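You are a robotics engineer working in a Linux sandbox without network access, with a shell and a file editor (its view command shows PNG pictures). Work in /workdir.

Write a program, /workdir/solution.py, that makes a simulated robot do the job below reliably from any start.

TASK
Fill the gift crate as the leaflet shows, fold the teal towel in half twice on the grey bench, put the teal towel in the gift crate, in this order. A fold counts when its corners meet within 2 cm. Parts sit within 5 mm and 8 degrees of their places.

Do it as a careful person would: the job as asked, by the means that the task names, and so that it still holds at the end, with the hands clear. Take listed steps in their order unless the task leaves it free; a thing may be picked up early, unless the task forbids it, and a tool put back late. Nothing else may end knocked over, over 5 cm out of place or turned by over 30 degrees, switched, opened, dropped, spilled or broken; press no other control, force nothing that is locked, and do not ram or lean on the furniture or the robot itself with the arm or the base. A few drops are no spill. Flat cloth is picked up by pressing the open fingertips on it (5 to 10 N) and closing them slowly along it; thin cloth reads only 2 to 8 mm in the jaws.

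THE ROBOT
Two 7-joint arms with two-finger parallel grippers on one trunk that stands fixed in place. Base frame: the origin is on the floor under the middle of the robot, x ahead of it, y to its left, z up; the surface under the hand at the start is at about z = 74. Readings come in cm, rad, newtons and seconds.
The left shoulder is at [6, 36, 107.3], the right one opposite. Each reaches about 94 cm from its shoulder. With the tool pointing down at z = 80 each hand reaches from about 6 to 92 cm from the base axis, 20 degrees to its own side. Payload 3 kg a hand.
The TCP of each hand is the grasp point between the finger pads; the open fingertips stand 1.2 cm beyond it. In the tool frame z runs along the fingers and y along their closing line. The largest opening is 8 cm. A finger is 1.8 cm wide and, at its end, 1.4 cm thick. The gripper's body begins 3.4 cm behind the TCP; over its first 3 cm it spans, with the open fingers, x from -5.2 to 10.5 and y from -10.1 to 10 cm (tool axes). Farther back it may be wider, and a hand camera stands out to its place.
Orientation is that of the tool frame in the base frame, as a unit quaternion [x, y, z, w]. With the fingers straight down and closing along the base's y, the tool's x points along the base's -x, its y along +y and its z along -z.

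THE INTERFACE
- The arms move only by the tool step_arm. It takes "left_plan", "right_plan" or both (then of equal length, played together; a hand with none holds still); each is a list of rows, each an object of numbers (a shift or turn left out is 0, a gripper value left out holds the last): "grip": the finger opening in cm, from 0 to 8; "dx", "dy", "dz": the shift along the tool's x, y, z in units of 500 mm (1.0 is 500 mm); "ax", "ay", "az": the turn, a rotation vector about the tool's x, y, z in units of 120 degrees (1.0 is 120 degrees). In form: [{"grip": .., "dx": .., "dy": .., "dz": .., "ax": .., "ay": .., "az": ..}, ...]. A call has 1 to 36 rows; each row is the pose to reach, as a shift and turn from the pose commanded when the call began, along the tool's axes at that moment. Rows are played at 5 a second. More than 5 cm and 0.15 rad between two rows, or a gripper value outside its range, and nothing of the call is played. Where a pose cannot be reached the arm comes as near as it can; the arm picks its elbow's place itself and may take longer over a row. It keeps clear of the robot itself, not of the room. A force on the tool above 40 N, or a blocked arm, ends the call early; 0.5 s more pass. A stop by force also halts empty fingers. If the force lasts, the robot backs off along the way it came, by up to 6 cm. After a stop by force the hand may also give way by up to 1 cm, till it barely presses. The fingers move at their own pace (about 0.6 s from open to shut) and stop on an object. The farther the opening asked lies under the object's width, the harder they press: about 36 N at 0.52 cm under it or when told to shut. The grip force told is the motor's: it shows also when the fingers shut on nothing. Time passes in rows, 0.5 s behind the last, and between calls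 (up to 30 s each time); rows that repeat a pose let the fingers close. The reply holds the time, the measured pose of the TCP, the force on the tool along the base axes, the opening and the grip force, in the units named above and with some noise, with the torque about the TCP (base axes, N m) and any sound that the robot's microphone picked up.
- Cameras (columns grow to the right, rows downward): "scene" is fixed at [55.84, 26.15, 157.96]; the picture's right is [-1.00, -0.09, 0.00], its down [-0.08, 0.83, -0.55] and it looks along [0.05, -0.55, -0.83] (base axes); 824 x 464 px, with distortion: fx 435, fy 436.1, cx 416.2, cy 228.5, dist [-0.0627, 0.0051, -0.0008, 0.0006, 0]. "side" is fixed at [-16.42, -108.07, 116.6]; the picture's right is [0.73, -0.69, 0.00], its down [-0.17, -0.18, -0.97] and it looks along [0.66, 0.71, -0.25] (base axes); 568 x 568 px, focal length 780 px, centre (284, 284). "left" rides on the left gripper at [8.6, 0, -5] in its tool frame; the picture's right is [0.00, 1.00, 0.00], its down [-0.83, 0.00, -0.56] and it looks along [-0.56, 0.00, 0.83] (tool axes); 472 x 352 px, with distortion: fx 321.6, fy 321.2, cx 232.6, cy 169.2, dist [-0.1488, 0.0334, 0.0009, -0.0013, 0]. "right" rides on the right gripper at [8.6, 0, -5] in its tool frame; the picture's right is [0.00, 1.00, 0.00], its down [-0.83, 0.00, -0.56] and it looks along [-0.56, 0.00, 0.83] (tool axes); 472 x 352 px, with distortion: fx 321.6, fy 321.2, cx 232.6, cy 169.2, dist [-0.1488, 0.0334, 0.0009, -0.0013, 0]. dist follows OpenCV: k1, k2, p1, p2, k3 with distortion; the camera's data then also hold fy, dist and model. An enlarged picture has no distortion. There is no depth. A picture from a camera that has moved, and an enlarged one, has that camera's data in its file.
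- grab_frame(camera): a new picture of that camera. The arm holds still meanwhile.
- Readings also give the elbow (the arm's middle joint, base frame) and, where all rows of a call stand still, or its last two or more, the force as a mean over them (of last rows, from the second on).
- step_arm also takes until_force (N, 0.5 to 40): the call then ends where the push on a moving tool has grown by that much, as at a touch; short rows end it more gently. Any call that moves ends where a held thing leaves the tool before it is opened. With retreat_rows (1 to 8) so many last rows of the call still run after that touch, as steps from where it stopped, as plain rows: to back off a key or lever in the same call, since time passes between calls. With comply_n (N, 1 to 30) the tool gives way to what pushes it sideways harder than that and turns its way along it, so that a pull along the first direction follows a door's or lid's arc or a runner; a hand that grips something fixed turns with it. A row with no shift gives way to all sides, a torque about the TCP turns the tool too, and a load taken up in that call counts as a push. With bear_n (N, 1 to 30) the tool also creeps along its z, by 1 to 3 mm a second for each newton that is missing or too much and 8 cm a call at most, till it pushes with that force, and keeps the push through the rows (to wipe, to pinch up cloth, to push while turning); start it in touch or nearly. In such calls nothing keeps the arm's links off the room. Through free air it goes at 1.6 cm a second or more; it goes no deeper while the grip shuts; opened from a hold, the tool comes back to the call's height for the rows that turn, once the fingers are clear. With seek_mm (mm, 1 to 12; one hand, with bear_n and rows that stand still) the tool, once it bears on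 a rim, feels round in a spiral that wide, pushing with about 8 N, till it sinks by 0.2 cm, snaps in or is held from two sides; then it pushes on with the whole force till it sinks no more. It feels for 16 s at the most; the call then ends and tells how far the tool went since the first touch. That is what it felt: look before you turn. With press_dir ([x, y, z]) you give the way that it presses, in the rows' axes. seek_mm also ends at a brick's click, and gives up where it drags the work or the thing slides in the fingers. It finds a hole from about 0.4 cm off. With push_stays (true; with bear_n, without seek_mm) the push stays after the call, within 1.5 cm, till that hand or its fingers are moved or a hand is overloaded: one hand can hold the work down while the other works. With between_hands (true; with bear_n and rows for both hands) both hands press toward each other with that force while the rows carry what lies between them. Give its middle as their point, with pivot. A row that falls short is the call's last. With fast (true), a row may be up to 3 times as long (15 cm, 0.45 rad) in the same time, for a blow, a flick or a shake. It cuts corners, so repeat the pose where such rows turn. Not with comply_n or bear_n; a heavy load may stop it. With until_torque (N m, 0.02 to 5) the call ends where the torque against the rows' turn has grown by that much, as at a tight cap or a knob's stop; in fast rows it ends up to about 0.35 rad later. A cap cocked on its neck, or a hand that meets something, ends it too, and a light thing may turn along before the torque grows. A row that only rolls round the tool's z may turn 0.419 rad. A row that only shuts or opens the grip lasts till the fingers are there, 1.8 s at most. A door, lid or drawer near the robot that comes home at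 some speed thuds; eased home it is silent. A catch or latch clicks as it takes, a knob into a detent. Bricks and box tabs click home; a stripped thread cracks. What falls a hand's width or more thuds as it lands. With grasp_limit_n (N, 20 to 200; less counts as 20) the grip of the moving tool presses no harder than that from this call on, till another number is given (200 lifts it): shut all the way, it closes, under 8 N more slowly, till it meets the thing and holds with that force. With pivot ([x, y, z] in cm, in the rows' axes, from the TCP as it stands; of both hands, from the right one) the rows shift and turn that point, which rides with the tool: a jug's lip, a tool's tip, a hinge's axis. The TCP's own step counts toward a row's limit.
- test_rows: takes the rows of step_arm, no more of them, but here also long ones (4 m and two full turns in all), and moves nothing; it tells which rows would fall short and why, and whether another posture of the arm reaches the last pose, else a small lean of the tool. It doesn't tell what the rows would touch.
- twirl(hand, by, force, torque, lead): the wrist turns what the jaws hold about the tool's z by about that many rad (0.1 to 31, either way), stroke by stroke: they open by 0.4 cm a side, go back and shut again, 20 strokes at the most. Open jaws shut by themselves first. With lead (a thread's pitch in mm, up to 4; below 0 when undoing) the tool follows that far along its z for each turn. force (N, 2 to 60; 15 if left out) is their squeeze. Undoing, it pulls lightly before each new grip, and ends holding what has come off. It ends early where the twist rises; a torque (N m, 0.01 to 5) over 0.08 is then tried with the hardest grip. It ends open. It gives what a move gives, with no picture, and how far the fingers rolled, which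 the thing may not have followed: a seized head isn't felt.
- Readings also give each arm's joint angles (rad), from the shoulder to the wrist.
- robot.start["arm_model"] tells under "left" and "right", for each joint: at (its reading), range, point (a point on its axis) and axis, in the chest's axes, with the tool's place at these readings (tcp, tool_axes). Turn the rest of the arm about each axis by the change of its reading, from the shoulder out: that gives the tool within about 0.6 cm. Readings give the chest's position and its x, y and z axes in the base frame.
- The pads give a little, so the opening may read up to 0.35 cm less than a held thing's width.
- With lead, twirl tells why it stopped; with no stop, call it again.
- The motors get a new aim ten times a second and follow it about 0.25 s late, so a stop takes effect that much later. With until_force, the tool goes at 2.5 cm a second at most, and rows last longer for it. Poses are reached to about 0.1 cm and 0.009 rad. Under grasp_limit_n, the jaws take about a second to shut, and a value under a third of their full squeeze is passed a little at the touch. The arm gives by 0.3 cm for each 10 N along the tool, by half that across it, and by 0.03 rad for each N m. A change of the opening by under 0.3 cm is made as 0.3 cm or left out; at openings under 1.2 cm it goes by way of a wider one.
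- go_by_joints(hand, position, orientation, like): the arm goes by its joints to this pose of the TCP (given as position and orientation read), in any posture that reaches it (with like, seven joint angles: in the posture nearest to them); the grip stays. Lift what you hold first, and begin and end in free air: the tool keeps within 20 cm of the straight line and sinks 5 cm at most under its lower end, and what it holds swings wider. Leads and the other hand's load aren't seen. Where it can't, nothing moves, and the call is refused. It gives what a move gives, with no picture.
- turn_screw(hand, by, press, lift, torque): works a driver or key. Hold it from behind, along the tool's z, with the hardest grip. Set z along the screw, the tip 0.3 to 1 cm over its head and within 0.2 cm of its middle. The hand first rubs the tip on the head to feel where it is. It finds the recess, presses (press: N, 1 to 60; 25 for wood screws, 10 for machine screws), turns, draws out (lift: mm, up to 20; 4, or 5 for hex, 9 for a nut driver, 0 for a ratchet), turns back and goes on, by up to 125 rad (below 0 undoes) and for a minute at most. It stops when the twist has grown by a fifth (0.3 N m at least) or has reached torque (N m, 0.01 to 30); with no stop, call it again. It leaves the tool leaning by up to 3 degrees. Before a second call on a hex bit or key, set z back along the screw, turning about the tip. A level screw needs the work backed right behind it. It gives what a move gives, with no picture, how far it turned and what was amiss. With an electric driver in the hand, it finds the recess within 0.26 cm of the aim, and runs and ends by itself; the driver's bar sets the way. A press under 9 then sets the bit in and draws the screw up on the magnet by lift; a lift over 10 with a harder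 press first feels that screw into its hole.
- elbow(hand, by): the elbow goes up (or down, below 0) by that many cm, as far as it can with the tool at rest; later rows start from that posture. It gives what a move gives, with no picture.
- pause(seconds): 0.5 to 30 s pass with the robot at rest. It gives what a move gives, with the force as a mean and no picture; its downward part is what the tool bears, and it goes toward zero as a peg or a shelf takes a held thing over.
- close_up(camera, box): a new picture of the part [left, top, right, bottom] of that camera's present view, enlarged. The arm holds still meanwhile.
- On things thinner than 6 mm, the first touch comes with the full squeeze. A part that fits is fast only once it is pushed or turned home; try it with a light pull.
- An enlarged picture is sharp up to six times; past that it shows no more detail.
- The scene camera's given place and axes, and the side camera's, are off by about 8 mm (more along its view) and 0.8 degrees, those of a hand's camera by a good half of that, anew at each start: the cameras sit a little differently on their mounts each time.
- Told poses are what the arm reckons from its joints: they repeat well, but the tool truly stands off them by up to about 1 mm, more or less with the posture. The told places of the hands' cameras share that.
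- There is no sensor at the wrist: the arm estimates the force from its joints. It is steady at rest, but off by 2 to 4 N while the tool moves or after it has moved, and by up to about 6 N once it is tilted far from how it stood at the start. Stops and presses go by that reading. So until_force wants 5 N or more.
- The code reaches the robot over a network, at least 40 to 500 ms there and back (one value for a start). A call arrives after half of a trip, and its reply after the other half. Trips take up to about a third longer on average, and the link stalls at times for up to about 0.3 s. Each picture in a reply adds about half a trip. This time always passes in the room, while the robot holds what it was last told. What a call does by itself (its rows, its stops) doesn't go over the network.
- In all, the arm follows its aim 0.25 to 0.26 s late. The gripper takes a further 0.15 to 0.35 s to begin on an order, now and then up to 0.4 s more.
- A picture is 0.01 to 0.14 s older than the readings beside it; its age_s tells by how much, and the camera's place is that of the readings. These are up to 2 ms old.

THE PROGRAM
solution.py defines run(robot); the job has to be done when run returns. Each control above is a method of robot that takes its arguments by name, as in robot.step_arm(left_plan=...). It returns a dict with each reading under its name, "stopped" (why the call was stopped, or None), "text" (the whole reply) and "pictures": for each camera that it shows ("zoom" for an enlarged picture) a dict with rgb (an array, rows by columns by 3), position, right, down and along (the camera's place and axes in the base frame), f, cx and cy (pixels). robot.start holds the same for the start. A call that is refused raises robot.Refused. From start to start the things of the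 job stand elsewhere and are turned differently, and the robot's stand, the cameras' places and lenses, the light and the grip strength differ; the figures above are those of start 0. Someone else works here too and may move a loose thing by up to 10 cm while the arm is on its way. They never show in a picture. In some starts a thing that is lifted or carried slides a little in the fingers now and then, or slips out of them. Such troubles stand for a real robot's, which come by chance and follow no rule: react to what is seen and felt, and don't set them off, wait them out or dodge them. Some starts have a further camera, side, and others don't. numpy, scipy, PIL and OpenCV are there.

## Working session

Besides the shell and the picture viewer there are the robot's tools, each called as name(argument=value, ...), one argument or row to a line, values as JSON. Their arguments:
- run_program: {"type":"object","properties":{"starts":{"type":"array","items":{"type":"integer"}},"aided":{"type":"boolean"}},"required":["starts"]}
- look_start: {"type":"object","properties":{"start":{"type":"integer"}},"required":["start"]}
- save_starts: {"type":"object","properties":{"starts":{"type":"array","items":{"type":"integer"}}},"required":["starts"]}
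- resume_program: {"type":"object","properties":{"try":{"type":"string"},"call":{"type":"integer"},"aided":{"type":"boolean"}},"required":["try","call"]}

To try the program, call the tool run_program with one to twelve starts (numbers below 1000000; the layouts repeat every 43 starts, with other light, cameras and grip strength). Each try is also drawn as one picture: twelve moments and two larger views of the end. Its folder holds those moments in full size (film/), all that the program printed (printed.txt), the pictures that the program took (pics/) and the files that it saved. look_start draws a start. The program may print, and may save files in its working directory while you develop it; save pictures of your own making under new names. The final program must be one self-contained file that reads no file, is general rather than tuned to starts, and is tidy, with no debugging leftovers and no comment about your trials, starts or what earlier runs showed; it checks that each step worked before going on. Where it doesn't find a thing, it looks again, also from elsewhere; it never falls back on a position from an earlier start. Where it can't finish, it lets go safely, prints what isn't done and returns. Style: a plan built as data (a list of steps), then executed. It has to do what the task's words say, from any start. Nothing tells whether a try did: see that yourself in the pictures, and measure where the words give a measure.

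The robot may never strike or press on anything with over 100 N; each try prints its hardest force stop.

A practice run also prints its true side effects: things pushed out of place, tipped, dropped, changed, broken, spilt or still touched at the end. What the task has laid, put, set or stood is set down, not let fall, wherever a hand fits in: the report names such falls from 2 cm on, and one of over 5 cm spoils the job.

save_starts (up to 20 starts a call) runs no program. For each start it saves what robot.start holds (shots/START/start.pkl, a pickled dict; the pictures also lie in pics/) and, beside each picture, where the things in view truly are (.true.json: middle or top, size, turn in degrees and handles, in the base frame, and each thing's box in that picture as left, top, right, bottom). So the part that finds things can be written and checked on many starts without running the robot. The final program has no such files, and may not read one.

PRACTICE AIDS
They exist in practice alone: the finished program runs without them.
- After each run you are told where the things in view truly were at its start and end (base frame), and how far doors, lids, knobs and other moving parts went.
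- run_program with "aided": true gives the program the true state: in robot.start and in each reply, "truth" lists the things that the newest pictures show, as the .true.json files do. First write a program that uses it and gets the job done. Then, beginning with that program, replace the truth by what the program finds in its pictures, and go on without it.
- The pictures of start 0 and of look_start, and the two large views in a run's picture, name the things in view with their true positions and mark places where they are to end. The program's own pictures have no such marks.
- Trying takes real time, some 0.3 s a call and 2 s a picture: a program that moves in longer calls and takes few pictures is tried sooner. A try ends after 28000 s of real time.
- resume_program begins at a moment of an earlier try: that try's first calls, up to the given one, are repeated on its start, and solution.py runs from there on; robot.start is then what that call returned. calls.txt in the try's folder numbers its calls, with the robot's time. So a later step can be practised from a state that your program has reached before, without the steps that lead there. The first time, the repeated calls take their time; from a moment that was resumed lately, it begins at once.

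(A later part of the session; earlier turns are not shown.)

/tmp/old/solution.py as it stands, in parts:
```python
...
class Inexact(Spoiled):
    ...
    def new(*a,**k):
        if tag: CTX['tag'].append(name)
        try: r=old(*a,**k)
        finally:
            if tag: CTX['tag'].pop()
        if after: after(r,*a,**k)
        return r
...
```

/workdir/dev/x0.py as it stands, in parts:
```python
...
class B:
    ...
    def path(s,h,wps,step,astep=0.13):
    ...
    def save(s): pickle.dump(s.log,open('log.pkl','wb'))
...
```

View /workdir/runs/081_start263/film.png

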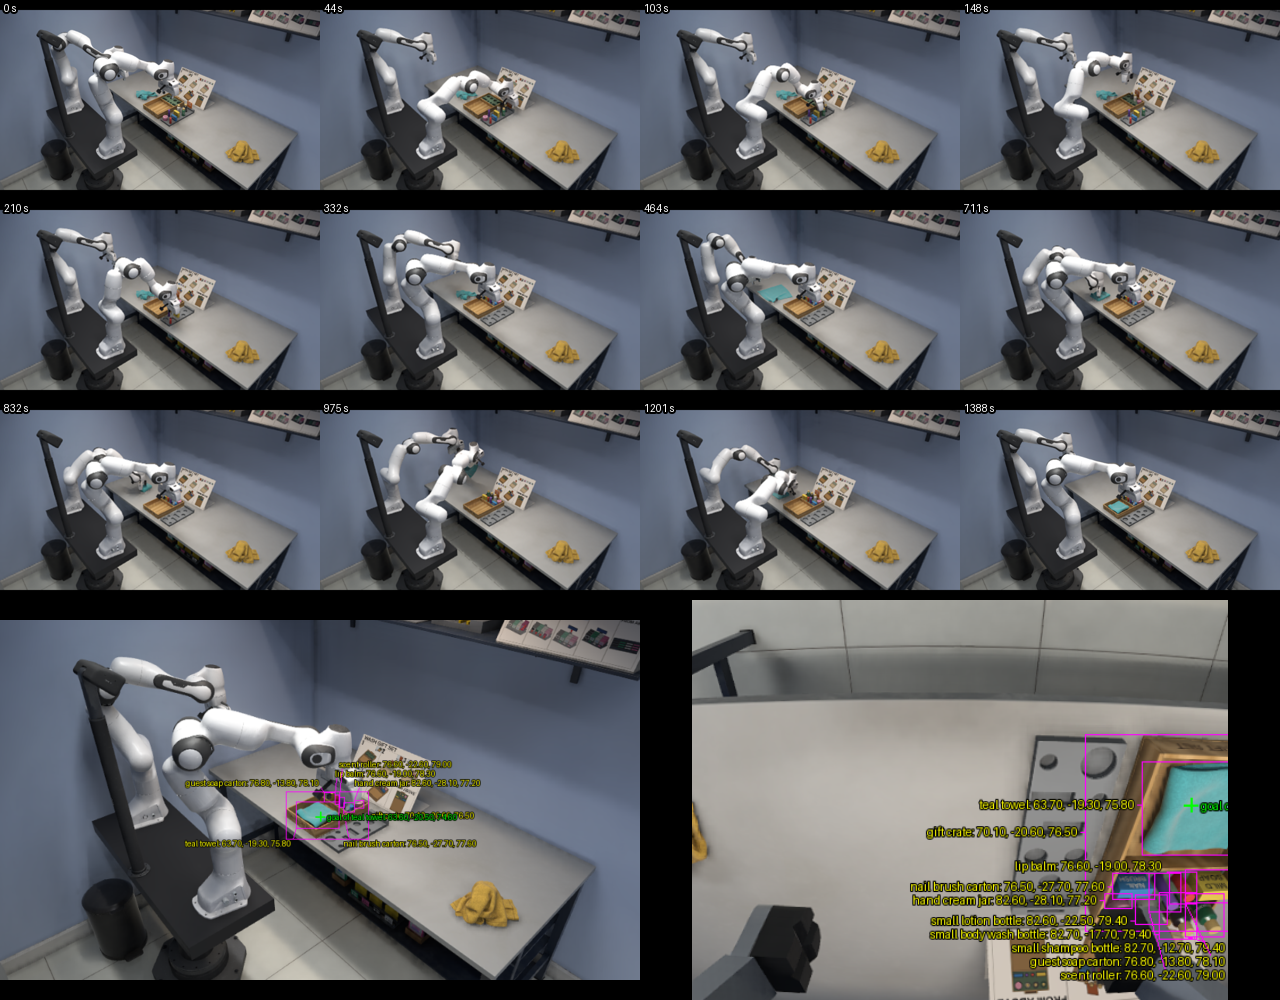

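```bash
cd /workdir && python - <<'E'
from PIL import Image,ImageDraw
import glob,os
fs=['runs/081_start258/pics/%s_right.png'%n for n in ('083','093','099','102','114','117','119','122','131','136','142','151')]
W=Image.new('RGB',(4*320,3*240))
for i,f in enumerate(fs):
    im=Image.open(f).convert('RGB').resize((320,240)); ImageDraw.Draw(im).text((4,4),os.path.basename(f)[:3],fill='red'); W.paste(im,(i%4*320,i//4*240))
W.save('v/s258.png')
for s in range(255,267):
    n=sorted(os.path.basename(f) for f in glob.glob('runs/081_start%d/pics/*.png'%s)); n=sorted(n,key=lambda x:int(x.split('_')[0]))[4:]
    k=next(i for i,x in enumerate(n) if i>2 and 'left' in x); print(s,'pictures while packing',k)
E
```

```text
255 pictures while packing 39
256 pictures while packing 39
257 pictures while packing 43
258 pictures while packing 50
259 pictures while packing 39
260 pictures while packing 39
261 pictures while packing 39
262 pictures while packing 39
263 pictures while packing 39
264 pictures while packing 39
265 pictures while packing 39
266 pictures while packing 39
```

View /workdir/v/s258.png

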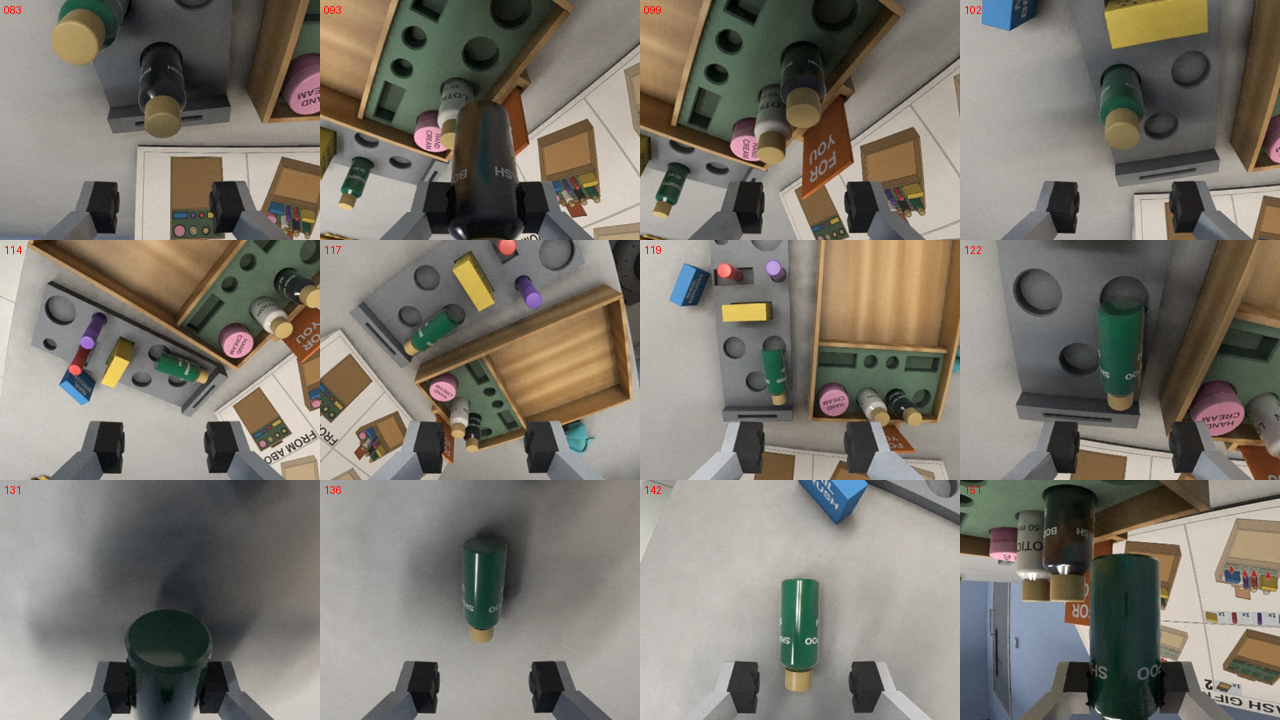

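```bash
cd /workdir && python - <<'E'
from PIL import Image,ImageDraw
import glob,os
fs=sorted(glob.glob('runs/081_start257/pics/*.png'),key=lambda x:int(os.path.basename(x).split('_')[0]))[4:][9:41]
W=Image.new('RGB',(8*200,4*150))
for i,f in enumerate(fs):
    im=Image.open(f).convert('RGB').resize((200,150)); ImageDraw.Draw(im).text((4,4),os.path.basename(f)[:3],fill='red'); W.paste(im,(i%8*200,i//8*150))
W.save('v/s257.png')
E
cmp solution.py bak/clean_081.py && echo same
```

```text
same
```

View /workdir/v/s257.png

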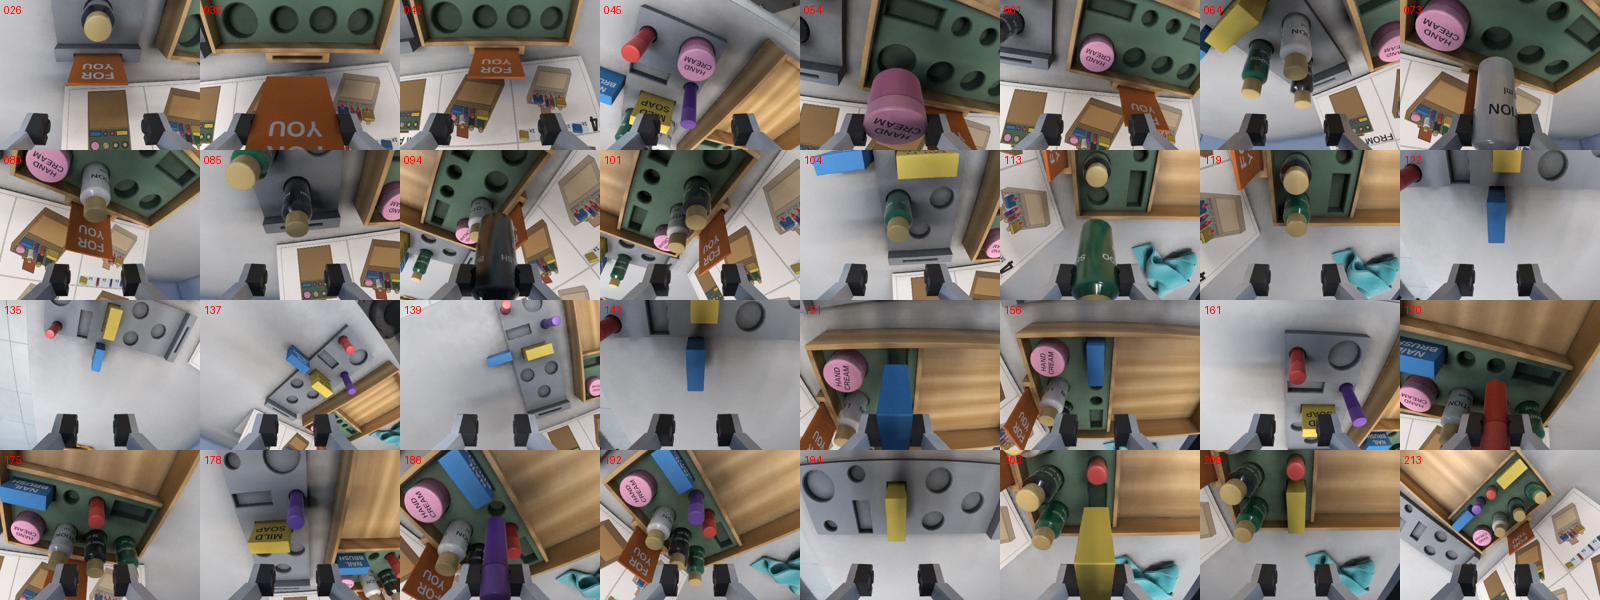

